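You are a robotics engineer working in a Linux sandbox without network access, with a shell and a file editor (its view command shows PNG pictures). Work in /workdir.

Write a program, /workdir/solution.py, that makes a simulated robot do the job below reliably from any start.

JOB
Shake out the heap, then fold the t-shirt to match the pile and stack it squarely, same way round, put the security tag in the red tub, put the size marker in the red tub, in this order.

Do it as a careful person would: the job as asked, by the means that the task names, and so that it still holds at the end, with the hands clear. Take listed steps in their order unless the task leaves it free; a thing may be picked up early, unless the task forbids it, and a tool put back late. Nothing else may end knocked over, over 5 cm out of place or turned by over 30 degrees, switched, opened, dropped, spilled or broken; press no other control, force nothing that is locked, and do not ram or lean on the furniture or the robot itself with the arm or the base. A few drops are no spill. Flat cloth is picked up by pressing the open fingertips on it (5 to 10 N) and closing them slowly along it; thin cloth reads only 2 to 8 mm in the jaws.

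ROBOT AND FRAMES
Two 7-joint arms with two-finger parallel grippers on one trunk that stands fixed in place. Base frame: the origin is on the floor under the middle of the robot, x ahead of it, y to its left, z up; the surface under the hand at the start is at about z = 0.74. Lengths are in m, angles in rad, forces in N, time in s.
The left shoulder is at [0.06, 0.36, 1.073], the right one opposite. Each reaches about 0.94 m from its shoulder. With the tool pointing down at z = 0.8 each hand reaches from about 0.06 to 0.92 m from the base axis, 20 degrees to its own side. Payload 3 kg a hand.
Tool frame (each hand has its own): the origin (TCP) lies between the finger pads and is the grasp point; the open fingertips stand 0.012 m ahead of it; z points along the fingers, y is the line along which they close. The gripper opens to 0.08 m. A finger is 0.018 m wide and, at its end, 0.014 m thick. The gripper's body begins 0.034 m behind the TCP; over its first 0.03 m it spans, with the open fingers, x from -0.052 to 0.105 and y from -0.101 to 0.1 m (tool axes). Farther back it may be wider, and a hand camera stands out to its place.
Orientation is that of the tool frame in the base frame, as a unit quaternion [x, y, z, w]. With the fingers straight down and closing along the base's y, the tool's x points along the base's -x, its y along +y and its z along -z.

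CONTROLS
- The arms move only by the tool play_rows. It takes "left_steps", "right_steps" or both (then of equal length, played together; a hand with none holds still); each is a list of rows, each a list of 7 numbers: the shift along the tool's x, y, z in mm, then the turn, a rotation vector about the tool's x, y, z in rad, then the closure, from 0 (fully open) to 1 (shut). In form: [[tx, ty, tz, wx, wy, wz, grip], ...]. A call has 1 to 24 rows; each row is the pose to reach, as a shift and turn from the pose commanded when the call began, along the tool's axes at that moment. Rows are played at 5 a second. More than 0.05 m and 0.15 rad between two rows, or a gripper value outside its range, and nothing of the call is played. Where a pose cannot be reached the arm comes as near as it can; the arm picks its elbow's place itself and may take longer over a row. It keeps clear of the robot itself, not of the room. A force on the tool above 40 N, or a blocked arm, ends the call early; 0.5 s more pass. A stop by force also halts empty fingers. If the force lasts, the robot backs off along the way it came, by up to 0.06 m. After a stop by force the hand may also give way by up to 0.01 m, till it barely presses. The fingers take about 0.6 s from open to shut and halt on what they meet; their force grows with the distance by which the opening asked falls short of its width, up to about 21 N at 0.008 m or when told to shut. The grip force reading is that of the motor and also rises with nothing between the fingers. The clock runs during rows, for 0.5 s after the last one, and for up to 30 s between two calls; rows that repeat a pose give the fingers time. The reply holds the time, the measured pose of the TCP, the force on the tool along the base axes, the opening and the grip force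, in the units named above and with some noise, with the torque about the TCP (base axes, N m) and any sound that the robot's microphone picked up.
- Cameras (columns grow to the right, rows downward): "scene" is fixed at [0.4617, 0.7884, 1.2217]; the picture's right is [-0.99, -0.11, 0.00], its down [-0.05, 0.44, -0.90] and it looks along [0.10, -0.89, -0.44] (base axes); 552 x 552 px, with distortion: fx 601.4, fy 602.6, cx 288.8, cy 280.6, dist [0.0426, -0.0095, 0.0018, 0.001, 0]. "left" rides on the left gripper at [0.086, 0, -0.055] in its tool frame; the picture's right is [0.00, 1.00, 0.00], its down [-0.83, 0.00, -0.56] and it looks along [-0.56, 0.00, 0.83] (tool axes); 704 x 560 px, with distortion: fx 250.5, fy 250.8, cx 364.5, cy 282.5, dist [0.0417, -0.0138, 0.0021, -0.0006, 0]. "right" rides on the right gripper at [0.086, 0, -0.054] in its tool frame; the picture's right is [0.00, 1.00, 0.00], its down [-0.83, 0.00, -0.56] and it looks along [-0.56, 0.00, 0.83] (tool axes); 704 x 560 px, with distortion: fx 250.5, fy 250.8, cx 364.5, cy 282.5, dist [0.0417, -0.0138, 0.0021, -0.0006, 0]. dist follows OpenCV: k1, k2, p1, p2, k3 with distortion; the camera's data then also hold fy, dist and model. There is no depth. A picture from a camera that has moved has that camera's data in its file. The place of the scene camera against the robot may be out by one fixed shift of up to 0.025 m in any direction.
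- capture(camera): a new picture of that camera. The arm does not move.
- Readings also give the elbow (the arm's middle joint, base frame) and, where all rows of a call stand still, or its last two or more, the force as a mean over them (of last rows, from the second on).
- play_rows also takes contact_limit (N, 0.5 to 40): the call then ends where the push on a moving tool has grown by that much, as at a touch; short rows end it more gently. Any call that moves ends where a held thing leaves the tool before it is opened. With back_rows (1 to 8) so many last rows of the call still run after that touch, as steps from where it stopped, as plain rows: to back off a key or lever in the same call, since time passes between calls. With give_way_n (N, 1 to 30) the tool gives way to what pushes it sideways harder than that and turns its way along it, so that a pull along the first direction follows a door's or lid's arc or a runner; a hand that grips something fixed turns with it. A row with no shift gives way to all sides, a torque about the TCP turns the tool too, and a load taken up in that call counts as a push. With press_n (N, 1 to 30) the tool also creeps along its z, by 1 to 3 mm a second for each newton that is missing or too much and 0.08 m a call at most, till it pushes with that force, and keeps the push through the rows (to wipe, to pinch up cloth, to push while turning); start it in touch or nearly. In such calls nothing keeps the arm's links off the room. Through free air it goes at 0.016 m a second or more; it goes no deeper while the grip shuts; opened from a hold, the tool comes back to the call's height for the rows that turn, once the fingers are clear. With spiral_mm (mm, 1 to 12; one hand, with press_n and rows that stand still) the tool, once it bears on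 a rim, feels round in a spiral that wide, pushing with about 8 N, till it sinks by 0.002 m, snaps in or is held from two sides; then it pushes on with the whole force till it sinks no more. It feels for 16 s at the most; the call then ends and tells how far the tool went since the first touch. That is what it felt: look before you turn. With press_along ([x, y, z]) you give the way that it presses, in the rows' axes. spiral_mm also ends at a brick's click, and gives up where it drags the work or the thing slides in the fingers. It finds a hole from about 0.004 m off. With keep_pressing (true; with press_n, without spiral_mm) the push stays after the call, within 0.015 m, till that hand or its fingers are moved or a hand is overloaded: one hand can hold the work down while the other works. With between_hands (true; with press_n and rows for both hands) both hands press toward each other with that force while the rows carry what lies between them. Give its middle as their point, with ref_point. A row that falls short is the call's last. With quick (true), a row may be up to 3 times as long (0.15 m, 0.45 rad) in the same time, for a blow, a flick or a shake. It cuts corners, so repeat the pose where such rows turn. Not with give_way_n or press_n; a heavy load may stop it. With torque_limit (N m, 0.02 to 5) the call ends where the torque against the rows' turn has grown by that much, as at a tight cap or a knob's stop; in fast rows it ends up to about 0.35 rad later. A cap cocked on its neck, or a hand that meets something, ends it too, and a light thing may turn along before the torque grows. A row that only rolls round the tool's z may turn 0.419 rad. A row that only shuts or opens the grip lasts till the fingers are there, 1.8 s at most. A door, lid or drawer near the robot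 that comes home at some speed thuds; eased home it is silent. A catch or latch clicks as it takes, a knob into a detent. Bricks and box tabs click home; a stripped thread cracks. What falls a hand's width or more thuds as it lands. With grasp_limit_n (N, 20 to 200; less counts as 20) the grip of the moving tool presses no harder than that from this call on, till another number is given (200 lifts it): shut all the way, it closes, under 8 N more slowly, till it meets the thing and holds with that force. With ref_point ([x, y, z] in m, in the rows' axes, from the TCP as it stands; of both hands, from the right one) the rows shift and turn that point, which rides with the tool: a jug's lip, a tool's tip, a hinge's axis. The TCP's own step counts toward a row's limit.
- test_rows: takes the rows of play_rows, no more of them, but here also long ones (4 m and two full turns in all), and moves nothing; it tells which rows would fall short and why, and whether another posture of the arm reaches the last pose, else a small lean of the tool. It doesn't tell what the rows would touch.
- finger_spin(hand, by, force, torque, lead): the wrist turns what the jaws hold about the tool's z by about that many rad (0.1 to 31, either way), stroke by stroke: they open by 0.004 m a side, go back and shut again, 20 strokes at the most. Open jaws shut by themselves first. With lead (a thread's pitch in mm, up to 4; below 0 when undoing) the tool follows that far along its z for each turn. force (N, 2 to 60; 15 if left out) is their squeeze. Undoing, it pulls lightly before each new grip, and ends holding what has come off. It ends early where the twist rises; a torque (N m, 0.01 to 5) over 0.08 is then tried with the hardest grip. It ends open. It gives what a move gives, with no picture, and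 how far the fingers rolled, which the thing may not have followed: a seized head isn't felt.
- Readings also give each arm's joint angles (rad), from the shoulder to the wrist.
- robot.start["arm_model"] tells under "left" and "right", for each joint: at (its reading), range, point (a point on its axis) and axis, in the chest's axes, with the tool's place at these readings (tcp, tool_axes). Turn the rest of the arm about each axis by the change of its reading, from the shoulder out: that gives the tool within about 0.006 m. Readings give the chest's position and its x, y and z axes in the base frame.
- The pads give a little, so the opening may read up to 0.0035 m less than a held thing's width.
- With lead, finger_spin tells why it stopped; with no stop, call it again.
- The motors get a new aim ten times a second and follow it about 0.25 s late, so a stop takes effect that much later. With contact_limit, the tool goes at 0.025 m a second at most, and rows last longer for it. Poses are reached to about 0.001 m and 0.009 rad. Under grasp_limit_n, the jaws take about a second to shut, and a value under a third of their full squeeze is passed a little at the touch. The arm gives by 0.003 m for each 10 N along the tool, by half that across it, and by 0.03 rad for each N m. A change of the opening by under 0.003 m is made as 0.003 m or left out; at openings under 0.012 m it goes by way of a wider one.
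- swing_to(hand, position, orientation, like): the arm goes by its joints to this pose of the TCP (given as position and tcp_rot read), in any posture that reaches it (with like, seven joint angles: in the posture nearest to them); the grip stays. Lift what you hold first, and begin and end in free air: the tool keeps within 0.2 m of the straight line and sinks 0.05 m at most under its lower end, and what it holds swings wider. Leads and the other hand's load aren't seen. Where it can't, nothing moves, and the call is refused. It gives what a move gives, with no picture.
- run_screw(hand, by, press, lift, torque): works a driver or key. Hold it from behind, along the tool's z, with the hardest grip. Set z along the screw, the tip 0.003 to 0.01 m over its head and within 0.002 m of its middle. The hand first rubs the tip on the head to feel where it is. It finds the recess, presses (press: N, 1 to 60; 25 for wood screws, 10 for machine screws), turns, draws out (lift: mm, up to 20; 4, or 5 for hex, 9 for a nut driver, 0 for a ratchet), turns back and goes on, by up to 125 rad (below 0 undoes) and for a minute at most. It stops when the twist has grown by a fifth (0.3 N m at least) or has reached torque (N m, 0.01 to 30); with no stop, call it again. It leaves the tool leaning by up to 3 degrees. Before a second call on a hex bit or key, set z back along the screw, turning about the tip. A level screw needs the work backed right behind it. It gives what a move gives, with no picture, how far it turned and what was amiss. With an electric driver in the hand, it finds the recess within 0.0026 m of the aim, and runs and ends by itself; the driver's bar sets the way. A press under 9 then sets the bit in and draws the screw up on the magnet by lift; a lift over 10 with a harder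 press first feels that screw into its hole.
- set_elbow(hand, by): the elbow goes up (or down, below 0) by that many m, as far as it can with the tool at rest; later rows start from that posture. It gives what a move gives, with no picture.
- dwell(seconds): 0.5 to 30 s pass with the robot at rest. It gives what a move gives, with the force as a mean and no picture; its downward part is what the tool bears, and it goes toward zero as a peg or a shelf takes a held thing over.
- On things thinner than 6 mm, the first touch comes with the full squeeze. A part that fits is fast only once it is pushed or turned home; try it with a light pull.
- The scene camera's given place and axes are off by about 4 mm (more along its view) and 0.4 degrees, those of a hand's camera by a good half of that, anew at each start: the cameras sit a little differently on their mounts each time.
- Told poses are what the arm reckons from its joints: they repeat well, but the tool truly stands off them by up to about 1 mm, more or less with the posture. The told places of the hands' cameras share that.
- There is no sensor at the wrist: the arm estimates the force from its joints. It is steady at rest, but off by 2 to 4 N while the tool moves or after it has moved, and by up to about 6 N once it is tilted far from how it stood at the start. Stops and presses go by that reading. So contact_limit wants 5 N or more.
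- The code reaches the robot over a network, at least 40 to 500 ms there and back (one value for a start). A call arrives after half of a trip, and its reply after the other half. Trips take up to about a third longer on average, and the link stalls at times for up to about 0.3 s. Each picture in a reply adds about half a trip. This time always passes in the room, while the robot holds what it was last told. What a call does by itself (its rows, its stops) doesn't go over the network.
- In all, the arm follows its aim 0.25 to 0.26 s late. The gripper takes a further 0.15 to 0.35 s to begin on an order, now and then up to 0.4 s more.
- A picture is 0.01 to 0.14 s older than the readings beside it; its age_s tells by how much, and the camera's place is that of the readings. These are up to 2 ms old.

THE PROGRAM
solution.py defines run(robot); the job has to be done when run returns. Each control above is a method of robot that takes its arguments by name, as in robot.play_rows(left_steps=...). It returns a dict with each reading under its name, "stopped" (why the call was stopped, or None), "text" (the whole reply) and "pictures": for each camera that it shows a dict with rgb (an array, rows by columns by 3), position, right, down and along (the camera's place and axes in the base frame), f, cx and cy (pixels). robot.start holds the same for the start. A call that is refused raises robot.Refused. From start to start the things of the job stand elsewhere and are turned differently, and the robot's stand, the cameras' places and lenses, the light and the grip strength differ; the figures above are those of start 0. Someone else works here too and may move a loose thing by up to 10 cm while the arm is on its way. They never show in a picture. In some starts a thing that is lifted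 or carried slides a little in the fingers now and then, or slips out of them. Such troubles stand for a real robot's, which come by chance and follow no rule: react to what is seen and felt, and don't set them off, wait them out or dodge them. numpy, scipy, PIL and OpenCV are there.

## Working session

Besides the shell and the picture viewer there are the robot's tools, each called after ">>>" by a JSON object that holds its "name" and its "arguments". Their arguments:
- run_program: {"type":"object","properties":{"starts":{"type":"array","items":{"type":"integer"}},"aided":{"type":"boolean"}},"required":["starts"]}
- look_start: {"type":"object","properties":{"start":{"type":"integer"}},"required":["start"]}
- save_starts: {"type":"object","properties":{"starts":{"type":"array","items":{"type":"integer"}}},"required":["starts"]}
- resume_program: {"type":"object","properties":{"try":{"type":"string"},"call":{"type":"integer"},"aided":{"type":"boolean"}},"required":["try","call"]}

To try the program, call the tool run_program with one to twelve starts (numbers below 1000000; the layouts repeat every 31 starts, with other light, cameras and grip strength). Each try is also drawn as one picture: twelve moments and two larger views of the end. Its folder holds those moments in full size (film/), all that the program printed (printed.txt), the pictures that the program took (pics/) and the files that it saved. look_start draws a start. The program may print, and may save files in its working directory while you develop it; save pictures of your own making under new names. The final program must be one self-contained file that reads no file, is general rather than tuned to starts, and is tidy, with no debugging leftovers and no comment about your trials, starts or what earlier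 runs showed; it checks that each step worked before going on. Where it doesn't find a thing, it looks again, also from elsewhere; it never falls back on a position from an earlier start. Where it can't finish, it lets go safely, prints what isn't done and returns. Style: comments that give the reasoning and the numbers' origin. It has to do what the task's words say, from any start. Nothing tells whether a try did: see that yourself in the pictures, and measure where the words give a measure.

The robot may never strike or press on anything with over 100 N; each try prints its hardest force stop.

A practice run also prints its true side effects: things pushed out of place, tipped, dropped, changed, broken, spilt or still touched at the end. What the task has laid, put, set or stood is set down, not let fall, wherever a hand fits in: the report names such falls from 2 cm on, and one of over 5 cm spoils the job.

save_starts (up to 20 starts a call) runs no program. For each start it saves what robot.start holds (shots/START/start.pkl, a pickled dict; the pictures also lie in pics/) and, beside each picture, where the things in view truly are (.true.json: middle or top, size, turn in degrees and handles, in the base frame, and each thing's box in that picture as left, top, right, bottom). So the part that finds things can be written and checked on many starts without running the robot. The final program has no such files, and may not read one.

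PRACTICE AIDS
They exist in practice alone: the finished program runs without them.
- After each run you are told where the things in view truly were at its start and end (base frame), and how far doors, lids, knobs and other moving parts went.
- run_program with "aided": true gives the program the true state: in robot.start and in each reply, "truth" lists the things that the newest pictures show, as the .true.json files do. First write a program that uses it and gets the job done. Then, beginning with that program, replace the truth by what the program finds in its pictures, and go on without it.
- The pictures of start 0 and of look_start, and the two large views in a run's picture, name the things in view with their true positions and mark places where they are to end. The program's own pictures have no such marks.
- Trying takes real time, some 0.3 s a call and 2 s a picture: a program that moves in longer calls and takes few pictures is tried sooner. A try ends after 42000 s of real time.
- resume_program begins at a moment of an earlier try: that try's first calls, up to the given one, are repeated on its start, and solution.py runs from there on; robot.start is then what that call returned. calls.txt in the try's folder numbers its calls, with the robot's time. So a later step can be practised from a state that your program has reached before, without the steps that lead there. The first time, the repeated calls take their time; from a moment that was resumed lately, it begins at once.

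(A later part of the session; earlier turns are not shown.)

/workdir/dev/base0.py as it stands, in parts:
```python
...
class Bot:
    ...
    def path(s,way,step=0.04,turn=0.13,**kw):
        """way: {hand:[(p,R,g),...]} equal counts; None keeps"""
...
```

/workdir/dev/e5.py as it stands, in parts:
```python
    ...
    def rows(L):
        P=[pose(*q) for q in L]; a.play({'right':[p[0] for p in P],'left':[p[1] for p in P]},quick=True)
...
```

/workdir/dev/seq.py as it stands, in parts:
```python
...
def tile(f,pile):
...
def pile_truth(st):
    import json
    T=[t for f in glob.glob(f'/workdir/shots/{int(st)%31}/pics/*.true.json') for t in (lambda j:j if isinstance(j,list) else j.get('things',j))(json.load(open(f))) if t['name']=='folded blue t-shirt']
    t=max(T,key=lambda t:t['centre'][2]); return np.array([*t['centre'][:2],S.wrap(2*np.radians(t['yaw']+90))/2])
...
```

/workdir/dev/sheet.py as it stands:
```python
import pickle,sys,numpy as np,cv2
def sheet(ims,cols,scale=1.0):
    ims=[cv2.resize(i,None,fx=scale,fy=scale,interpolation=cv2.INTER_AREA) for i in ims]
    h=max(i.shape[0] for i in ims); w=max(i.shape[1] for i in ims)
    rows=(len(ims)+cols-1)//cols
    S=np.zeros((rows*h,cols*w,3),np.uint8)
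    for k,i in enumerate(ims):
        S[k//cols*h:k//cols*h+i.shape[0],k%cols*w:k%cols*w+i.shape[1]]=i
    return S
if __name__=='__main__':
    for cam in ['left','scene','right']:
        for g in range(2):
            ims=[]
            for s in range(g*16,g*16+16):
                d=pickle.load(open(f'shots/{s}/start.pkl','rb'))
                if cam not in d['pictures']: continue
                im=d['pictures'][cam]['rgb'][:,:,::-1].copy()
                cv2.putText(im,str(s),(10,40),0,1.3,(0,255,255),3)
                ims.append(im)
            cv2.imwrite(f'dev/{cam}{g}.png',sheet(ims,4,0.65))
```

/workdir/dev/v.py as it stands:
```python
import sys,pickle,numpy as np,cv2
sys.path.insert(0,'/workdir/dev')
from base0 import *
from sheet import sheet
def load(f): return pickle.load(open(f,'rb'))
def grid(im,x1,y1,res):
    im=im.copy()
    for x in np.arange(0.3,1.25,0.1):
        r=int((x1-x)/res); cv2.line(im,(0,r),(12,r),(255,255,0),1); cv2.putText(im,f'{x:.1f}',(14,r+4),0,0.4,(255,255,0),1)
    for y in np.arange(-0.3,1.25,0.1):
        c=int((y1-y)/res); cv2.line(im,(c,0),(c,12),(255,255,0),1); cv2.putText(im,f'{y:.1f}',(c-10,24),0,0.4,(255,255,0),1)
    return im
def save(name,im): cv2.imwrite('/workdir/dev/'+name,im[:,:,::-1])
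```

```bash
cd /workdir; cat src/b_vision.py src/d_small.py; ls runs/036_start0 | head -80; cat dev/brief.py dev/seq.py
```

```text
def project(picture, points):
    offset = np.asarray(points, float) - picture["position"]
    depth = offset @ picture["along"]
    x = offset @ picture["right"] / np.maximum(depth, 1e-3)
    y = offset @ picture["down"] / np.maximum(depth, 1e-3)
    k1, k2, p1, p2, k3 = picture["dist"]
    r2 = np.minimum(x * x + y * y, 3.6)
    radial = 1 + k1 * r2 + k2 * r2 ** 2 + k3 * r2 ** 3
    u = picture["f"] * (x * radial + 2 * p1 * x * y + p2 * (r2 + 2 * x * x)) + picture["cx"]
    v = picture["fy"] * (y * radial + p1 * (r2 + 2 * y * y) + 2 * p2 * x * y) + picture["cy"]
    return np.where(((depth > 0.01) & (r2 < 3.6))[..., None], np.stack([u, v], -1), -1e4)


class TopView:
    def __init__(self, picture, centre, half, z=TABLE_Z + 0.004, cell=0.002, angle=0.0):
        self.cell = cell
        self.axes = np.array([heading(angle), left_of(heading(angle))])
        steps = [np.arange(-h, h, cell) for h in half]
        self.xy = centre + np.stack(np.meshgrid(*steps, indexing="ij"), -1) @ self.axes
        points = np.concatenate([self.xy, np.full(self.xy.shape[:2] + (1,), z)], -1)
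        uv = project(picture, points).astype(np.float32)
        self.rgb = cv2.remap(picture["rgb"], uv[..., 0], uv[..., 1], cv2.INTER_LINEAR).astype(np.float32)
        self.seen = ((uv > 1) & (uv < np.array(picture["rgb"].shape[1::-1]) - 2)).all(-1)

    def channels(self):
        return np.moveaxis(cv2.GaussianBlur(self.rgb, (0, 0), 0.7), -1, 0)

    def blue(self):
        r, g, b = self.channels()
        return ((b - r) / (b + r + 20) > 0.03) & (b > 1.08 * g)

    def region(self, corners):
        cells = (corners - self.xy[0, 0]) @ self.axes.T / self.cell
        mask = np.zeros(self.xy.shape[:2], np.uint8)
        return cv2.fillConvexPoly(mask, cv2.convexHull(np.round(cells[:, ::-1]).astype(np.int32)), 1) > 0

    def blobs(self, mask, least):
        mask = cv2.morphologyEx(mask.astype(np.uint8), cv2.MORPH_OPEN, np.ones((3, 3), np.uint8))
        count, labels, stats, _ = cv2.connectedComponentsWithStats(mask)
        order = sorted(range(1, count), key=lambda k: -stats[k, cv2.CC_STAT_AREA])
        return [labels == k for k in order if stats[k, cv2.CC_STAT_AREA] * self.cell ** 2 >= least]


class Box:
    def __init__(self, points):
        centre, size, degrees = cv2.minAreaRect(points.astype(np.float32))
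        self.centre = np.array(centre)
        along = heading(np.radians(degrees) + (np.pi / 2 if size[1] > size[0] else 0))
        self.along = along if along[0] >= 0 else -along
        self.across = left_of(self.along)
        self.long, self.wide = max(size), min(size)

    def corners(self, margin=0.0):
        return np.array([self.centre + i * (self.long / 2 + margin) * self.along
                         + j * (self.wide / 2 + margin) * self.across for i in (-1, 1) for j in (-1, 1)])

    def outside(self, points):
        offset = points - self.centre
        return np.maximum(abs(offset @ self.along) - self.long / 2, abs(offset @ self.across) - self.wide / 2)


def find_pile(picture):
    view = TopView(picture, np.array([0.62, 0.1]), (0.3, 0.45), PILE_TOP)
    best, best_fill = None, 0.85
    for blob in view.blobs(view.blue(), 0.03):
        box = Box(view.xy[blob])
        fill = blob.sum() * view.cell ** 2 / (box.long * box.wide)
        if fill > best_fill and box.long < 0.28:
            best, best_fill = box, fill
    return best


STRIP_HALF = 0.09
PACKET_LENGTH = 0.213


class Cloth:
    def __init__(self, picture, pile, edge, z=TABLE_Z + 0.004):
        self.edge = edge
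        self.view = view = TopView(picture, np.array([0.62, 0.45]), (0.36, 0.55), z)
        eye = np.array(picture["position"])
        rim = pile.corners(0.018)
        seen_at = [eye[:2] + (rim - eye[:2]) * (eye[2] - z) / (eye[2] - h) for h in (TABLE_Z, PILE_TOP)]
        self.on_pile = view.region(np.vstack(seen_at))
        blobs = view.blobs(view.blue() & ~self.on_pile, 0.004)
        if not blobs:
            raise Mishap("the shirt is not in view")
        self.mask = blobs[0]
        self.points = view.xy[self.mask]
        self.area = len(self.points) * view.cell ** 2
        contours = cv2.findContours(self.mask.astype(np.uint8), cv2.RETR_EXTERNAL, cv2.CHAIN_APPROX_NONE)[0]
        columns, rows = max(contours, key=len)[:, 0].T
        disk = cv2.getStructuringElement(cv2.MORPH_ELLIPSE, (51, 51)).astype(np.float32)
        cover = cv2.filter2D(self.mask.astype(np.float32), -1, disk / disk.sum(), borderType=cv2.BORDER_CONSTANT)
        cut = cv2.dilate(self.on_pile.astype(np.uint8), np.ones((7, 7), np.uint8))[rows, columns] > 0
        self.outline = view.xy[rows, columns][~cut]
        self.cover = cover[rows, columns][~cut]

    def best(self, score):
        return self.outline[np.argmax(score)]

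    def corner(self, direction, near=None):
        astray = 0 if near is None else 3 * np.maximum(length(self.outline - near) - 0.05, 0)
        return self.best(self.outline @ unit(direction) - 0.05 * self.cover - astray)

    def inward(self, point):
        return unit(self.points[length(self.points - point) < 0.05].mean(0) - point)


def top_edge(side):
    return np.interp(side, (0, 0.05, 0.133, 0.24), (0.415, 0.43, 0.393, 0.333))


def hem_template(up, side):
    cloth = (up > 0.004) & (up < 0.09) & (side < 0.14)
    table = (up > -0.035) & (side < 0.185) & (up < 0.06) & ((up < -0.004) | (side > 0.162))
    return cloth, table


def shirt_template(up, side):
    body = (up > 0) & (up < top_edge(side)) & (side < 0.154)
    sleeves = (up > 0.24) & (up < top_edge(side)) & (side - 0.193 < (up - 0.24) / 2) & ~body
    weight = np.where(up > 0.2, 1.0, 0.3)
    return weight * (body + 0.15 * sleeves), weight * (~body & ~sleeves & (up > -0.05) & (up < 0.5) & (side < 0.3))


def strip_template(up, side):
    depth = np.clip(np.minimum(top_edge(side) - up, STRIP_HALF - side) / 0.02, -1, 1)
    depth *= (up > 0.25) & (up < 0.47) & (side < 0.14)
    return np.maximum(depth, 0), np.maximum(-depth, 0)


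def packet_template(up, side):
    depth = np.clip(np.minimum(PACKET_LENGTH / 2 - abs(up - PACKET_LENGTH / 2), STRIP_HALF - side) / 0.02, -1, 1)
    depth *= (abs(up - PACKET_LENGTH / 2) < 0.16) & (side < 0.14)
    return np.maximum(depth, 0), np.maximum(-depth, 0)


class Fit:
    def __init__(self, cloth, template, angles, middle):
        cell = 2 * cloth.view.cell
        xy = cloth.view.xy[::2, ::2]
        covered = cloth.mask[::2, ::2]
        bare = (~covered & ~cloth.on_pile[::2, ::2]) * np.interp(cloth.edge - xy[..., 0], (0, 0.04), (1, 0.3))
        grid = np.stack(np.meshgrid(*[cell * np.arange(-85, 86)] * 2, indexing="ij"), -1)

        def overlap(mask, weights):
            return cv2.filter2D(mask.astype(np.float32), -1, weights.astype(np.float32), borderType=cv2.BORDER_CONSTANT)

        self.misfit = np.inf
        for angle in angles:
            up, side = heading(angle), left_of(heading(angle))
            inside, around = template(middle + grid @ up, abs(grid @ side))
            cost = (overlap(bare, inside) + overlap(covered, around)) / inside.sum()
            cost += overlap(covered, inside) < 0.7 * inside.sum()
            if cost.min() < self.misfit:
                self.misfit, self.up, self.side = float(cost.min()), up, side
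                self.hem = xy.reshape(-1, 2)[cost.argmin()] - middle * up

    def point(self, up, side=0.0):
        return self.hem + up * self.up + side * self.side

    def local(self, points):
        return (points - self.hem) @ self.up, (points - self.hem) @ self.side


def neck_seams(picture, neck, up, z=TABLE_Z + 0.006):
    view = TopView(picture, neck, (0.13, 0.1), z, 0.001, bearing(up))
    blue = view.blue()
    light = cv2.GaussianBlur(np.log(view.rgb.sum(-1) + 30), (0, 0), 1.0)
    dark = cv2.morphologyEx(light, cv2.MORPH_BLACKHAT, np.ones((9, 1), np.uint8))
    dark *= cv2.erode(blue.astype(np.uint8), np.ones((9, 9), np.uint8))
    rows = np.arange(len(blue))[:, None]
    depth = np.where(blue, rows, 0).max(0) - rows
    offsets = np.arange(-36, 37, 4)
    front = back = 0.0
    for bend in (0.006, 0.009, 0.012, 0.015, 0.019):
        for tilt in (-0.36, -0.24, -0.12, 0, 0.12, 0.24, 0.36):
            along = [np.roll(dark, (-round(bend * d * d + tilt * d), -d), (0, 1)) for d in offsets]
            seam = np.percentile(along, 30, axis=0)[:, 45:-45]
            near = depth[:, 45:-45]
            back = max(back, seam[(near > 8) & (near < 26)].max(initial=0))
            if bend > 0.008:
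                front = max(front, seam[(near > 31) & (near < 70)].max(initial=0))
    return front, back



def find_edge(picture):
    view = TopView(picture, np.array([NOMINAL_EDGE + 0.02, picture["position"][1]]), (0.06, 0.2), TABLE_Z, 0.001)
    step = length(cv2.Sobel(np.log(cv2.GaussianBlur(view.rgb, (0, 0), 1.0) + 20), -1, 0, 1))
    bare = cv2.dilate((view.blue() | ~view.seen).astype(np.uint8), np.ones((11, 11), np.uint8)) == 0
    lines = [np.percentile(row[free], 25) if free.sum() > 100 else 0 for row, free in zip(step, bare)]
    lines = np.array(lines)
    first = np.flatnonzero(lines > 0.4 * lines.max(initial=0)).max(initial=0)
    return view.xy[np.argmax(np.where(abs(np.arange(len(lines)) - first) < 6, lines, 0)), 0, 0]


def boxes(view, mask, long, wide):
    found = [Box(view.xy[blob]) for blob in view.blobs(mask, 0.3 * long[0] * wide[0])]
    return [box for box in found if long[0] < box.long < long[1] and wide[0] < box.wide < wide[1]]


def find_tub(picture, near):
    view = TopView(picture, near, (0.25, 0.25), TUB_RIM)
    r, g, b = view.channels()
    return boxes(view, r > 1.5 * np.maximum(g, b) + 10, (0.11, 0.17), (0.09, 0.15))


def find_marker(picture, near):
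    view = TopView(picture, near, (0.25, 0.25), TABLE_Z + 0.012, 0.001)
    r, g, b = view.channels()
    green = (g > 1.3 * r + 5) & (g > 1.2 * b + 5)
    return boxes(view, cv2.morphologyEx(green.astype(np.uint8), cv2.MORPH_CLOSE, np.ones((19, 19), np.uint8)),
                 (0.014, 0.042), (0.012, 0.034))


def find_tag(picture, near):
    view = TopView(picture, near, (0.25, 0.25), TABLE_Z + 0.01, 0.001)
    r, g, b = view.channels()
    coolness = (b - r) / (b + r + 20)
    table = np.percentile(coolness[(view.xy[..., 0] > NOMINAL_EDGE) & (r > 30) & (r < 1.5 * g)], 25)
    grey = (coolness > table + 0.085) & (g < 1.25 * r) & (r > 25)
    return boxes(view, cv2.morphologyEx(grey.astype(np.uint8), cv2.MORPH_OPEN, np.ones((7, 7), np.uint8)),
                 (0.04, 0.068), (0.011, 0.036))

    # ---- steps 4 and 5: the small things ----

    def right_view(self, xy, height):
        yaw = 0.8
        position = at(xy + 0.06 * heading(yaw), TABLE_Z + height)
        here = self.arms.position("right")
        rise = [(at(here, 0.9),)] * int(here[2] < 0.89)
        self.arms.move(right=rise + [(position, reaching("right", position, tool(yaw)), None, 0.08), (None,)])
        return self.arms.look("right")

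    def search(self, finder, name, near):
        for shift in ((0, 0), (-0.06, 0.05), (0.05, -0.1), (-0.06, -0.15), (0.06, 0.12)):
            picture = self.right_view(near + shift, 0.26)
            found = finder(picture, near + shift)
            if found:
                return min(found, key=lambda box: length(box.centre - near)), picture
        raise Mishap(f"the {name} was not found")

    def obstacles(self, picture, near):
        stack = Box(self.pile.corners(0.005))
        things = find_tag(picture, near) + find_marker(picture, near)
        return ([(stack, PILE_TOP + 0.04)] + [(tub, TUB_RIM) for tub in find_tub(picture, near)]
                + [(thing, TABLE_Z + 0.025) for thing in things])

    def pick(self, finder, name, thing):
        arms = self.arms
        for _ in range(3):
            picture = self.right_view(thing.centre, 0.19)
            found = finder(picture, thing.centre)
            if not found:
                raise Mishap(f"the {name} is no longer there")
            thing, seen_before = min(found, key=lambda box: length(box.centre - thing.centre)), thing
            if length(thing.centre - seen_before.centre) < 0.025:
                break
        others = [(box, top) for box, top in self.obstacles(picture, thing.centre) if length(box.centre - thing.centre) > 0.015]
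        grasp = at(thing.centre, TABLE_Z + 0.017)
        choices = []
        for quarter in range(4):
            yaw = bearing(thing.along) + quarter * np.pi / 2
            width = thing.long if quarter % 2 else thing.wide
            for lean in (0, 0.2, 0.35, -0.3):
                if right_can_turn(grasp, yaw):
                    gap = min(width + 0.022, FULL_GAP)
                    room = clearance(hand_outline(grasp, tool(yaw, lean), gap), others)
                    choices.append((min(room, 0.005) - 0.15 * width - 0.01 * abs(lean), room, yaw, lean, gap))
        _, room, yaw, lean, gap = max(choices)
        log("pick", name, thing.centre.round(3), T_thing(name), "room", round(room, 3), "yaw", round(yaw, 2), lean, round(gap, 3))  #dev
        rot = tool(yaw, lean)
        arms.move(right=[(grasp + 0.12 * UP, rot, opening(gap), 0.08), (grasp + 0.04 * UP,)])
        arms.move(right=[(grasp, None, None, 0.015), (None, None, SHUT)])
        log("gap", arms.gap("right"))  #dev
        if arms.gap("right") < 0.006:
            raise Mishap(f"the {name} was missed")
        return lean

    def set_in_tub(self, name, tub, lean):
        arms = self.arms
        for _ in range(3):
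            seen_before = tub
            tub, picture = self.search(find_tub, "red tub", tub.centre)
            if length(tub.centre - seen_before.centre) < 0.03:
                break
        held = arms.gap("right")
        if held < 0.006:
            raise Mishap(f"the {name} slipped from the fingers")
        others = [(box, top) for box, top in self.obstacles(picture, tub.centre) if top != TUB_RIM]
        gap = held + 0.012
        choices = []
        for along in (-0.028, -0.014, 0, 0.014, 0.028):
            for across in (-0.018, 0, 0.018):
                spot = at(tub.centre + along * tub.along + across * tub.across, TABLE_Z + 0.025 + 0.02 * abs(lean))
                for yaw in bearing(tub.along) + np.pi / 2 * np.arange(4):
                    if right_can_turn(spot, yaw):
                        reach = 0.028 if name == TAG and held < 0.035 else 0.014
                        load = spot + np.array([[x, 0, 0.017] for x in (-reach, 0, reach)]) @ tool(yaw).T
                        points = np.vstack([hand_outline(spot, tool(yaw), gap), load])
                        walls = -tub.outside(points[points[:, 2] < TUB_RIM, :2]).max() - 0.003
                        room = min(clearance(points, others), 0.01) + 2 * min(walls, 0.01)
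                        choices.append((room + 0.02 * abs(along) - 0.01 * (spot[0] - tub.centre[0]), room, *spot, yaw))
        _, room, *spot, yaw = max(choices)
        log("place", np.round(spot, 3), "tub", tub.centre.round(3), round(tub.long, 3), round(tub.wide, 3), T_thing("red tub"), "room", round(room, 3), round(yaw, 2))  #dev
        arms.move(right=[(spot + 0.12 * UP, tool(yaw), None, 0.06), (spot + 0.05 * UP,), (spot, None, None, 0.015), (None,)])
        arms.move(right=[(None, None, opening(gap))])
        arms.move(right=[(spot + 0.06 * UP, None, None, 0.025), (spot + 0.14 * UP,)])

    def put_in_tub(self, finder, name):
        near = self.pile.centre + [-0.02, -0.22]
        for attempt in range(6):
            try:
                thing, _ = self.search(finder, name, near)
                tub, _ = self.search(find_tub, "red tub", near)
                if tub.outside(thing.centre) < -0.005:
                    return True
                if attempt < 5:
                    self.set_in_tub(name, tub, self.pick(finder, name, thing))
                    near = tub.centre
            except Mishap as mishap:
                log("MISHAP", mishap)  #dev
                self.put_back_right()
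        return False

    def put_back_right(self):
        arms = self.arms
        arms.move(right=[(None, None, 0.3)])


def run(robot):
    job = Job(robot)
    job.park_right()
    job.locate_pile()
    job.set_edge(find_edge(job.picture_from(np.array([0.56, 0.3, 1.05]))))
    log("edge", job.edge)  #dev
    if job.fold_and_stack():
        job.put_in_tub(find_tag, TAG)
        job.put_in_tub(find_marker, MARKER)
        job.park_right()
calls.txt
film.png
log.txt
moves.txt
p01_left.pkl
p02_left.pkl
p03_left.pkl
p04_left.pkl
p05_left.pkl
p06_left.pkl
p07_left.pkl
p08_left.pkl
p09_left.pkl
p10_left.pkl
p11_left.pkl
p12_left.pkl
p13_left.pkl
p14_left.pkl
p15_left.pkl
p16_left.pkl
p17_left.pkl
p18_left.pkl
p19_left.pkl
p20_scene.pkl
p21_scene.pkl
p22_left.pkl
p23_scene.pkl
p24_right.pkl
p25_right.pkl
p26_right.pkl
p27_right.pkl
p28_right.pkl
p29_right.pkl
p30_right.pkl
p31_right.pkl
p32_right.pkl
p33_right.pkl
p34_right.pkl
p35_right.pkl
printed.txt
solution.py
t0.txt
import sys,glob,re
only=sys.argv[2].split(',') if len(sys.argv)>2 else None
for d in sorted(glob.glob(f'/workdir/runs/{sys.argv[1]}_start*'),key=lambda d:int(d.split('start')[1])):
    if only and d.split('start')[1] not in only: continue
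    out=[]
    for l in open(d+'/log.txt'):
        m=re.match(r'\[\s*([\d.]+)s c(\d+) r\d+\] (.*)',l)
        if not m:
            if 'Error' in l or 'Mishap:' in l: out.append(l.strip()[-70:])
            continue
        t,c,x=m.groups(); w=x.split()
        if w[0]=='picture': out.append(f"[p{w[1]} c{c} {w[4] if len(w)>4 else ''}]")
        elif w[0] in('pile','heap'): out=[] if float(t)<30 else out
        elif w[0] in('STOP','Traceback'):
            if 'as much as was asked' not in x and w[0]=='STOP': out.append(x[:70])
        else: out.append(x.replace('pinch l ','L:').replace('pinch r ','R:').replace('handover ','HO:'))
    print('#'+d.split('start')[-1],t+'s:',' '.join(out))
import sys,glob,re; sys.path.insert(0,'/workdir/dev'); sys.path.insert(0,'/workdir')
from v import load,save
import numpy as np,cv2,solution as S
# seq.py run:start[:first] ... : every picture as a 330 px tile (top views for the left camera, shirt-centred crops for the scene)
COL=[(255,0,0),(255,128,0),(0,255,0),(0,255,255),(255,255,0)]
def tile(f,pile):
    p=load(f); t=[t for t in (p.get('truth') or []) if t['name']=='blue t-shirt']; N=330
    if 'scene' in f or 'right' in f:
        c=np.array([*pile[:2],0.88 if t and t[0]['top_z']>0.9 else 0.78]); uv=S.project(p,c); h=int(p['f']*(0.21 if c[2]>0.8 else 0.17)/np.linalg.norm(c-p['position']))
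        im=cv2.resize(cv2.getRectSubPix(p['rgb'],(2*h,2*h),tuple(map(float,uv))),(N,N),interpolation=cv2.INTER_CUBIC)
    else:
        onpile=abs(p['position'][1]-pile[1])<0.1
        c,half,z=(pile[:2],0.165,0.797) if onpile else ((0.63,0.5),0.265,0.745)
        v=S.TopView(p,np.array(c),(half,half),z,2*half/N); im=v.rgb.astype(np.uint8).copy()[:N,:N].copy()
        px=lambda q:tuple(int(k) for k in ((np.array(q[:2])-v.xy[0,0])/v.cell)[::-1])
        if onpile:
            a=S.heading(pile[2]); b=S.left_of(a)
            cv2.polylines(im,[np.array([px(pile[:2]+i*0.1145*a+j*0.0945*b) for i,j in((-1,-1),(-1,1),(1,1),(1,-1))])],True,(255,255,255),1)
            if t: cv2.polylines(im,[np.array([px(q) for q in t[0]['corners']])],True,(255,0,0),1)
        if t:
            for k,q in enumerate(t[0]['own_corners']+[t[0]['neck']]): cv2.circle(im,px(q),3,COL[k],-1)
        im=im[::-1,::-1].copy()
    cv2.putText(im,f.split('/')[-2].replace('_start',':')+' '+f.split('/')[-1][:3],(3,14),0,0.45,(0,0,0),1); return im
def pile_truth(st):
    import json
    T=[t for f in glob.glob(f'/workdir/shots/{int(st)%31}/pics/*.true.json') for t in (lambda j:j if isinstance(j,list) else j.get('things',j))(json.load(open(f))) if t['name']=='folded blue t-shirt']
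    t=max(T,key=lambda t:t['centre'][2]); return np.array([*t['centre'][:2],S.wrap(2*np.radians(t['yaw']+90))/2])
if __name__=='__main__':
    cols=int(sys.argv[1]); ims=[]
    for s in sys.argv[2:]:
        run,sts,*first=s.split(':')
        for st in sts.split(','):
            al=sorted(glob.glob(f'/workdir/runs/{run}_start{st}/p*_*.pkl'))
            if first: al=eval('np.array(al)['+(first[0].replace('~',':') if '~' in first[0] else '['+first[0]+']')+']')
            ims+=[tile(f,pile_truth(st)) for f in al]
            while len(ims)%cols and len(al)>1: ims.append(np.zeros_like(ims[0]))
    while len(ims)%cols: ims.append(np.zeros_like(ims[0]))
    save('o.png',np.vstack([np.hstack(ims[k:k+cols]) for k in range(0,len(ims),cols)]))
```

```bash
cd /workdir; for s in 0 7 2 14 26 3 11 1 16 5 20 9; do echo "#$s"; grep -v picture runs/036_start$s/log.txt | awk '/ fit /{f=1} f' | sed -e 's/ r[0-9]*\]/]/' -e 's/^\[ *//' | grep -v -e "pick " -e " gap " -e "place " -e " hang " -e " laid " | cut -c1-130 | tr '\n' ';' ; echo; done
```

```text
#0
171.0s c66] fit 0.061 [0.413 0.523] -0.35 area 0.142;177.9s c68] stroke [0.78 0.42] [0.04 0.04] 0.14;180.6s c70] fit 0.046 [0.43  0.504] -0.22 area 0.148;183.6s c72] seams 0.097 0.076 h0-left neck [0.431 0.509];183.6s c72] shoulder 1 0.207 [0.33 0.24];183.6s c72] shoulder -1 0.199 [ 0.32 -0.25];190.7s c74] pinch l s3:1 g2.0;200.3s c79] profile 1 0.15 [109, 106, 101, 100, 102, 106];209.8s c81] pinch l s2:0 g4.1;219.2s c86] corner [ 0.052 -0.151];229.0s c88] pinch l h1:1 g3.7;237.4s c93] profile -1 0.171 [66, 75, 83, 87, 88, 86];237.4s c93] strip 0.009 w [180, 184, 187, 187] hem -0.008 0.014 r 0.764;244.2s c95] pinch l h1:1/h0:5 g3.1;255.0s c100] pile [0.57  0.087] 0.151 0.213 0.178 ([0.577, 0.088], np.float64(0.14));257.4s c102] packet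 0.024 skew -0.2 size 0.2 0.192 off [0.064 0.041] edge 0.415;264.3s c104] stroke [0.55 0.47] [-0.06 -0.02] 0.2;266.1s c106] packet 0.028 skew 0.02 size 0.184 0.192 off [-0.006 -0.001] edge 0.418;285.8s c114] packet gaps 0.0075 0.0068;321.1s c128] end {'own_corners': [[0.686, 0.078, 0.808], [0.701, 0.121, 0.818], [0.599, 0.034, 0.803], [0.591, 0.123, 0.797]], 'ne;
#7
164.7s c68] fit 0.048 [0.436 0.549] -0.45 area 0.14;171.0s c70] stroke [0.79 0.41] [0.03 0.03] 0.11;173.2s c72] fit 0.045 [0.447 0.535] -0.37 area 0.144;176.1s c74] seams 0.083 0.062 h0-left neck [0.446 0.545];176.1s c74] shoulder 1 0.202 [0.32 0.24];176.1s c74] shoulder -1 0.202 [ 0.35 -0.2 ];181.9s c76] pinch l s3:0 g2.0;190.3s c81] profile 1 0.149 [116, 111, 104, 102, 108, 109];199.6s c83] pinch l s2:4 g4.0;207.9s c88] corner [ 0.034 -0.129];213.5s c90] pinch l h1:1 g2.0;222.4s c95] profile -1 0.119 [60, 71, 82, 83, 84, 82];222.4s c95] strip 0.012 w [174, 185, 185, 188] hem -0.006 0.019 r 0.758;229.0s c97] pinch l h1:4/h0:5 g2.6;240.7s c102] pile [0.57  0.035] 0.161 0.215 0.178 ([0.571, 0.037], np.float64(0.14));243.1s c104] packet 0.025 skew -0.34 size 0.211 0.203 off [0.07  0.067] edge 0.422;250.1s c106] stroke [0.56 0.48] [-0.06 -0.03] 0.34;251.8s c108] packet 0.035 skew 0.02 size 0.2 0.196 off [-0.003 -0.005] edge 0.422;276.5s c116] packet gaps 0.0069 0.0079;308.2s c130] end {'own_corners': [[0.708, 0.003, 0.762], [0.638, 0.038, 0.788], [0.619, 0.013, 0.801], [0.586, 0.071, 0.802]], 'ne;
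#2
151.0s c68] fit 0.057 [0.436 0.545] -0.45 area 0.14;156.4s c70] stroke [0.79 0.41] [0.03 0.03] 0.11;158.4s c72] fit 0.048 [0.447 0.531] -0.37 area 0.144;160.8s c74] seams 0.093 0.084 h0-left neck [0.445 0.532];160.8s c74] shoulder 1 0.2 [0.31 0.24];160.8s c74] shoulder -1 0.198 [ 0.32 -0.25];165.6s c76] pinch l s3:0 g2.6;174.8s c81] profile 1 0.155 [89, 89, 90, 91, 95, 97];179.3s c83] pinch l s2:1 g2.2;187.4s c88] corner [ 0.025 -0.15 ];192.1s c90] pinch l h1:0 g1.5;199.2s c95] profile -1 0.162 [104, 104, 98, 100, 102, 101];199.2s c95] strip 0.006 w [185, 183, 186, 190] hem -0.001 -0.004 r 0.767;205.5s c97] pinch l h1:3/h0:6 g2.6;216.0s c102] pile [0.576 0.02 ] 0.05 0.214 0.178 ([0.576, 0.022], np.float64(0.035));218.5s c104] packet 0.031 skew -0.32 size 0.206 0.206 off [0.079 0.078] edge 0.421;224.8s c106] stroke [0.56 0.5 ] [-0.07 -0.04] 0.32;227.0s c108] packet 0.049 skew -0.04 size 0.178 0.198 off [-0.006  0.001] edge 0.422;247.3s c116] packet gaps 0.0055 0.0066;275.1s c130] end {'own_corners': [[0.586, 0.003, 0.785], [0.606, 0.031, 0.79], [0.611, -0.028, 0.791], [0.603, 0.07, 0.804]], 'nec;
#14
161.5s c68] fit 0.05 [0.415 0.535] -0.37 area 0.136;167.9s c70] stroke [0.77 0.43] [0.04 0.04] 0.14;170.1s c72] fit 0.055 [0.431 0.52 ] -0.25 area 0.143;173.0s c74] seams 0.014 0.062 h0-right neck [0.421 0.535];173.0s c74] shoulder 1 0.212 [0.33 0.24];173.0s c74] shoulder -1 0.196 [ 0.35 -0.2 ];180.0s c76] pinch l s2:1 g0.0;187.8s c80] pinch l s2:1 g2.1;196.1s c85] corner [0.037 0.149];201.7s c87] pinch l h1:0 g1.8;208.7s c92] profile 1 0.146 [101, 97, 96, 101, 105, 112];217.9s c94] pinch l s3:3 g4.2;226.1s c99] corner [ 0.041 -0.139];236.0s c101] pinch l h0:0 g3.2;243.3s c106] profile -1 0.118 [87, 84, 85, 84, 86, 87];243.3s c106] strip 0.013 w [183, 181, 185, 193] hem -0.003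 -0.005 r 0.762;250.4s c108] pinch l h1:3/h0:4 g1.8;261.9s c113] pile [ 0.577 -0.054] 0.104 0.214 0.179 ([0.582, -0.05], np.float64(0.087));264.4s c115] packet 0.116 skew -0.26 size 0.241 0.197 off [0.052 0.059] edge 0.417;271.2s c117] stroke [0.54 0.48] [-0.05 -0.03] 0.26;273.6s c119] packet 0.054 skew -0.02 size 0.21 0.193 off [-0.006  0.004] edge 0.417;291.6s c127] packet gaps 0.0024 0.0046;325.3s c141] end {'own_corners': [[0.525, 0.049, 0.777], [0.476, 0.042, 0.786], [0.605, -0.031, 0.805], [0.593, 0.002, 0.783]], 'n;
#26
130.2s c57] fit 0.045 [0.431 0.557] -0.47 area 0.137;135.8s c59] stroke [0.78 0.41] [0.04 0.03] 0.14;137.8s c61] fit 0.035 [0.447 0.538] -0.32 area 0.141;141.1s c63] seams 0.013 0.069 h0-right neck [0.438 0.545];141.1s c63] shoulder 1 0.2 [0.33 0.24];141.1s c63] shoulder -1 0.199 [ 0.35 -0.2 ];146.7s c65] pinch l s2:2 g2.4;154.8s c70] corner [0.046 0.154];160.7s c72] pinch l h1:0 g2.4;167.3s c77] profile 1 0.148 [88, 93, 96, 103, 105, 102];173.1s c79] pinch l s3:3 g2.0;180.0s c84] corner [ 0.045 -0.15 ];188.8s c86] pinch l h0:1 g2.7;195.8s c91] profile -1 0.112 [95, 91, 91, 91, 93, 93];195.8s c91] strip 0.023 w [181, 188, 197, 198] hem -0.006 -0.015 r 0.775;202.2s c93] pinch l h1:2/h0:3 g2.4;213.1s c98] pile [0.578 0.041] 0.021 0.21 0.176 ([0.58, 0.041], np.float64(0.017));215.2s c100] packet 0.038 skew -0.32 size 0.217 0.2 off [0.072 0.077] edge 0.42;221.7s c102] stroke [0.56 0.5 ] [-0.07 -0.04] 0.32;223.3s c104] packet 0.036 skew -0.02 size 0.187 0.198 off [-0.004  0.004] edge 0.42;242.1s c112] packet gaps 0.0048 0.0044;271.2s c126] end {'own_corners': [[0.447, 0.142, 0.763], [0.496, 0.158, 0.761], [0.591, 0.046, 0.789], [0.611, 0.052, 0.782]], 'ne;
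#3
149.9s c72] fit 0.045 [0.412 0.532] -0.4 area 0.13;156.6s c74] stroke [0.77 0.41] [0.04 0.04] 0.17;159.4s c76] fit 0.04 [0.435 0.52 ] -0.25 area 0.14;165.9s c78] stroke [0.59 0.62] [0.01 0.01] 0;168.5s c80] fit 0.042 [0.444 0.525] -0.27 area 0.141;170.9s c82] seams 0.013 0.058 h0-right neck [0.44  0.528];170.9s c82] shoulder 1 0.213 [0.34 0.24];170.9s c82] shoulder -1 0.201 [ 0.35 -0.2 ];175.2s c84] pinch l s2:2 g0.0;181.5s c88] pinch l s2:2 g0.0;188.6s c92] pinch l s2:3 g1.9;196.3s c97] corner [0.069 0.138];204.8s c99] pinch l h1:1 g3.7;211.1s c104] profile 1 0.148 [85, 88, 89, 90, 92, 91];215.4s c106] pinch l s3:4 g2.2;222.5s c111] corner [ 0.037 -0.16 ];227.0s c113] pinch l h0:0 g1.9;234.5s c118] profile -1 0.097 [101, 102, 99, 99, 103, 106];234.5s c118] strip 0.018 w [183, 188, 191, 194] hem 0.001 -0.015 r 0.776;240.5s c120] pinch l h1:3/h0:3 g1.5;250.4s c125] pile [0.575 0.177] 0.213 0.211 0.175 ([0.577, 0.173], np.float64(0.192));252.5s c127] MISHAP the folds have come undone;
#11
123.9s c55] fit 0.043 [0.412 0.532] -0.4 area 0.136;130.2s c57] stroke [0.77 0.41] [0.05 0.04] 0.17;132.3s c59] fit 0.043 [0.435 0.516] -0.25 area 0.142;135.2s c61] seams 0.01 0.05 h0-right neck [0.43  0.522];135.2s c61] shoulder 1 0.2 [0.33 0.24];135.2s c61] shoulder -1 0.194 [ 0.35 -0.2 ];140.8s c63] pinch l s2:1 g2.1;149.6s c68] corner [0.03  0.146];156.0s c70] pinch l h1:1 g2.4;163.0s c75] profile 1 0.15 [72, 94, 100, 103, 102, 101];168.2s c77] pinch l s3:3 g3.2;175.4s c82] corner [ 0.051 -0.169];180.7s c84] pinch l h0:0 g2.1;187.4s c89] profile -1 0.113 [84, 85, 87, 85, 87, 86];187.4s c89] strip 0.011 w [151, 189, 190, 188] hem -0.004 -0.023 r 0.777;194.5s c91] pinch l h0:0/h1:5 g1.8;205.8s c96] pile [0.575 0.123] 0.153 0.212 0.175 ([0.579, 0.122], np.float64(0.14));208.4s c98] MISHAP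 the folds have come undone;
#1
133.2s c55] fit 0.057 [0.44  0.549] -0.45 area 0.13;139.3s c57] stroke [0.79 0.41] [0.03 0.02] 0.1;141.6s c59] fit 0.048 [0.453 0.539] -0.35 area 0.132;144.5s c61] seams 0.013 0.053 h0-right neck [0.441 0.546];144.5s c61] shoulder 1 0.203 [0.32 0.24];144.5s c61] shoulder -1 0.195 [ 0.35 -0.2 ];150.9s c63] pinch l s2:2 g1.7;158.9s c68] corner [0.061 0.155];163.8s c70] pinch l h1:2 g2.2;170.9s c75] profile 1 0.153 [75, 92, 108, 122, 130, 121];176.3s c77] pinch l s3:5 g5.0;188.2s c82] corner [ 0.112 -0.159];193.6s c84] pinch l h0:1 g3.1;198.8s c87] MISHAP the left hand fell short;
#16
126.6s c57] fit 0.064 [0.411 0.523] -0.37 area 0.134;132.7s c59] stroke [0.77 0.41] [0.04 0.04] 0.16;134.9s c61] fit 0.043 [0.439 0.512] -0.25 area 0.138;141.2s c63] stroke [0.59 0.61] [0.01 0.03] 0;143.9s c65] fit 0.06 [0.443 0.528] -0.25 area 0.139;146.3s c67] seams 0.083 0.068 h0-left neck [0.455 0.551];146.3s c67] shoulder 1 0.198 [0.34 0.24];146.3s c67] shoulder -1 0.201 [ 0.34 -0.22];153.2s c69] pinch l s3:1 g0.0;160.8s c73] pinch l s3:1 g1.8;168.7s c78] corner [0.064 0.156];173.7s c80] pinch l h0:2 g3.2;181.3s c85] profile 1 0.142 [41, 61, 91, 120, 125, 72];186.6s c87] pinch l s2:4 g3.2;195.0s c92] corner [ 0.12 -0.18];200.3s c94] pinch l h1:2 g1.8;210.2s c97] MISHAP the left hand fell short;
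#5
146.1s c66] fit 0.052 [0.419 0.527] -0.37 area 0.129;152.5s c68] stroke [0.78 0.42] [0.04 0.04] 0.14;155.2s c70] fit 0.053 [0.44  0.525] -0.27 area 0.133;158.3s c72] seams 0.097 0.103 h0-left neck [0.432 0.511];158.3s c72] shoulder 1 0.206 [0.33 0.23];158.3s c72] shoulder -1 0.178 [ 0.33 -0.21];167.9s c74] pinch l s3:1 g2.9;175.2s c79] corner [0.038 0.144];180.3s c81] pinch l h0:1 g1.8;191.9s c86] profile 1 0.138 [85, 101, 109, 112, 118, 117];197.0s c88] pinch l s2:3 g1.9;204.5s c93] corner [ 0.072 -0.168];209.2s c95] pinch l h1:0 g2.4;216.8s c100] profile -1 0.144 [95, 94, 89, 87, 86, 79];216.8s c100] strip 0.029 w [183, 200, 200, 201] hem 0.0 0.006 r 0.777;222.4s c102] pinch l h1:3/h0:5 g0.0;228.2s c106] pinch l h1:4/h0:5 g0.0;230.6s c108] MISHAP the hem could not be pinched;
#20
151.1s c66] fit 0.046 [0.422 0.552] -0.42 area 0.14;157.1s c68] stroke [0.78 0.43] [0.04 0.03] 0.15;159.2s c70] fit 0.039 [0.442 0.538] -0.3 area 0.146;161.9s c72] seams 0.076 0.065 h0-left neck [0.437 0.533];161.9s c72] shoulder 1 0.203 [0.32 0.25];161.9s c72] shoulder -1 0.197 [ 0.33 -0.24];167.2s c74] pinch l s3:1 g2.4;175.3s c79] profile 1 0.156 [96, 99, 98, 98, 102, 104];184.4s c81] pinch l s2:1 g2.9;193.8s c86] corner [ 0.055 -0.151];198.9s c88] pinch l h1:1 g2.2;206.4s c93] profile -1 0.157 [84, 89, 92, 93, 94, 94];206.4s c93] strip 0.01 w [188, 191, 190, 191] hem -0.004 0.007 r 0.769;212.3s c95] pinch l h1:3/h0:6 g0.0;219.2s c99] pinch l h1:4/h0:7 g0.0;221.5s c101] MISHAP the hem could not be pinched;
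#9
```

```bash
cd /workdir; for s in 0 7 2 14 26; do ls runs/036_start$s/p*_*.pkl | xargs -n1 basename | grep -v right | tail -12 | tr '\n' ' '; echo; done; python3 dev/brief.py 036 9; cat dev/v.py
```

```text
p12_left.pkl p13_left.pkl p14_left.pkl p15_left.pkl p16_left.pkl p17_left.pkl p18_left.pkl p19_left.pkl p20_scene.pkl p21_scene.pkl p22_left.pkl p23_scene.pkl 
p13_left.pkl p14_left.pkl p15_left.pkl p16_left.pkl p17_left.pkl p18_left.pkl p19_left.pkl p20_left.pkl p21_scene.pkl p22_scene.pkl p23_left.pkl p24_scene.pkl 
p13_left.pkl p14_left.pkl p15_left.pkl p16_left.pkl p17_left.pkl p18_left.pkl p19_left.pkl p20_left.pkl p21_scene.pkl p22_scene.pkl p23_left.pkl p24_scene.pkl 
p14_left.pkl p15_left.pkl p16_left.pkl p17_left.pkl p18_left.pkl p19_left.pkl p20_left.pkl p21_left.pkl p22_scene.pkl p23_scene.pkl p24_left.pkl p25_scene.pkl 
p13_left.pkl p14_left.pkl p15_left.pkl p16_left.pkl p17_left.pkl p18_left.pkl p19_left.pkl p20_left.pkl p21_scene.pkl p22_scene.pkl p23_left.pkl p24_scene.pkl 
#9 120.7s: [p5 c15 0.32] L:s3:1/h0:7 g3.2 HO:g4.1 [p6 c27 0.32] L:h1:6 g3.8 taut 0.33 0.415  [p7 c38 0.67] wide area 0.091 depths 0.23 0.14 hem 0.061 [p8 c44 0.71] L:n:5 g2.0 STOP stopped in row 13 (left hand): the held thing left the tool; the  MISHAP stopped in row 13 (left hand): the held thing left the tool; the commanded pose is now the measured one
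import sys,pickle,numpy as np,cv2
sys.path.insert(0,'/workdir/dev')
from base0 import *
from sheet import sheet
def load(f): return pickle.load(open(f,'rb'))
def grid(im,x1,y1,res):
    im=im.copy()
    for x in np.arange(0.3,1.25,0.1):
        r=int((x1-x)/res); cv2.line(im,(0,r),(12,r),(255,255,0),1); cv2.putText(im,f'{x:.1f}',(14,r+4),0,0.4,(255,255,0),1)
    for y in np.arange(-0.3,1.25,0.1):
        c=int((y1-y)/res); cv2.line(im,(c,0),(c,12),(255,255,0),1); cv2.putText(im,f'{y:.1f}',(c-10,24),0,0.4,(255,255,0),1)
    return im
def save(name,im): cv2.imwrite('/workdir/dev/'+name,im[:,:,::-1])
```

```bash
cd /workdir; cat > dev/q1.py <<'E'
import sys,glob; sys.path.insert(0,'/workdir/dev'); sys.path.insert(0,'/workdir')
from seq import *
run=sys.argv[1]; rows=[]
for st in sys.argv[2].split(','):
    al=[f for f in sorted(glob.glob(f'/workdir/runs/{run}_start{st}/p*_*.pkl')) if 'right' not in f]
    P=pile_truth(st); ims=[]
    for k in sys.argv[3].split(','):
        if k[0]=='r':
            im=load(al[int(k[1:])])['rgb']; ims.append(cv2.resize(im[60:520,130:590],(330,330)))
        else: ims.append(tile(al[int(k)],P))
    rows.append(np.hstack(ims))
save('o.png',np.vstack(rows))
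E
python3 dev/q1.py 036 0,7,2,14,26 -10,-8,-7,r-6,r-5
```

```text
(no output)
```

View /workdir/dev/o.png

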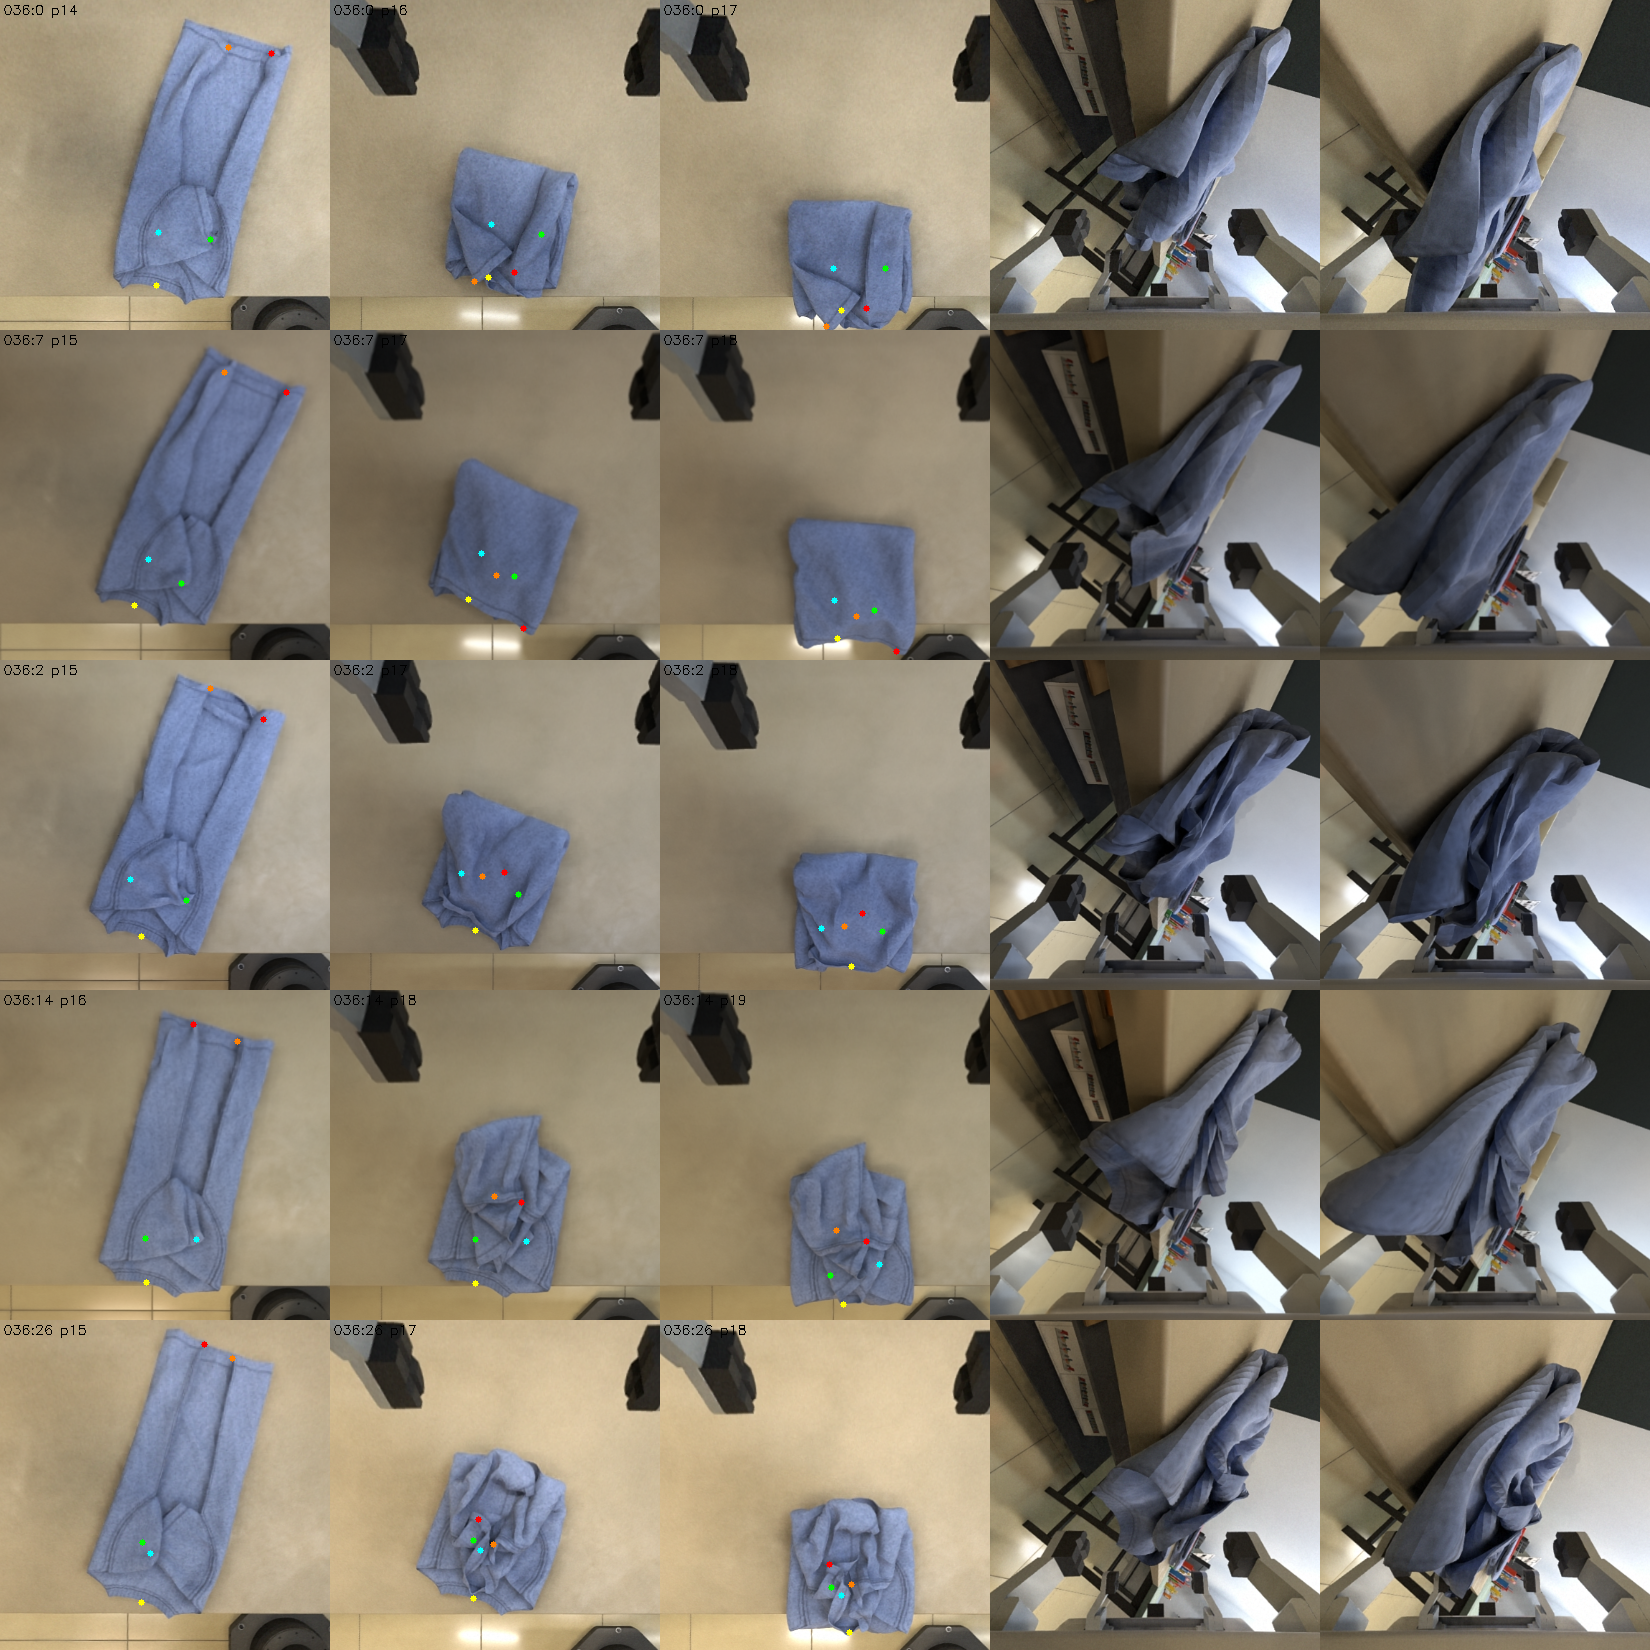

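```bash
cd /workdir; python3 dev/q1.py 036 0,7,2,14,26 -4,-3,-2,-1; for s in 0 7 2; do grep " end " runs/036_start$s/log.txt | cut -c1-400; done
```

```text
[ 321.1s c128 r4117] end {'own_corners': [[0.686, 0.078, 0.808], [0.701, 0.121, 0.818], [0.599, 0.034, 0.803], [0.591, 0.123, 0.797]], 'neck': [0.667, 0.116, 0.818], 'corners': [[0.499, 0.168, 0.802], [0.54, -0.01, 0.79], [0.727, 0.048, 0.78], [0.677, 0.182, 0.818]], 'top_z': 0.833}
[ 308.2s c130 r3949] end {'own_corners': [[0.708, 0.003, 0.762], [0.638, 0.038, 0.788], [0.619, 0.013, 0.801], [0.586, 0.071, 0.802]], 'neck': [0.662, 0.075, 0.797], 'corners': [[0.497, 0.116, 0.805], [0.52, -0.068, 0.79], [0.716, -0.026, 0.75], [0.679, 0.128, 0.789]], 'top_z': 0.832}
[ 275.1s c130 r3606] end {'own_corners': [[0.586, 0.003, 0.785], [0.606, 0.031, 0.79], [0.611, -0.028, 0.791], [0.603, 0.07, 0.804]], 'neck': [0.675, 0.032, 0.799], 'corners': [[0.514, 0.096, 0.806], [0.534, -0.087, 0.8], [0.693, -0.051, 0.793], [0.664, 0.116, 0.795]], 'top_z': 0.834}
```

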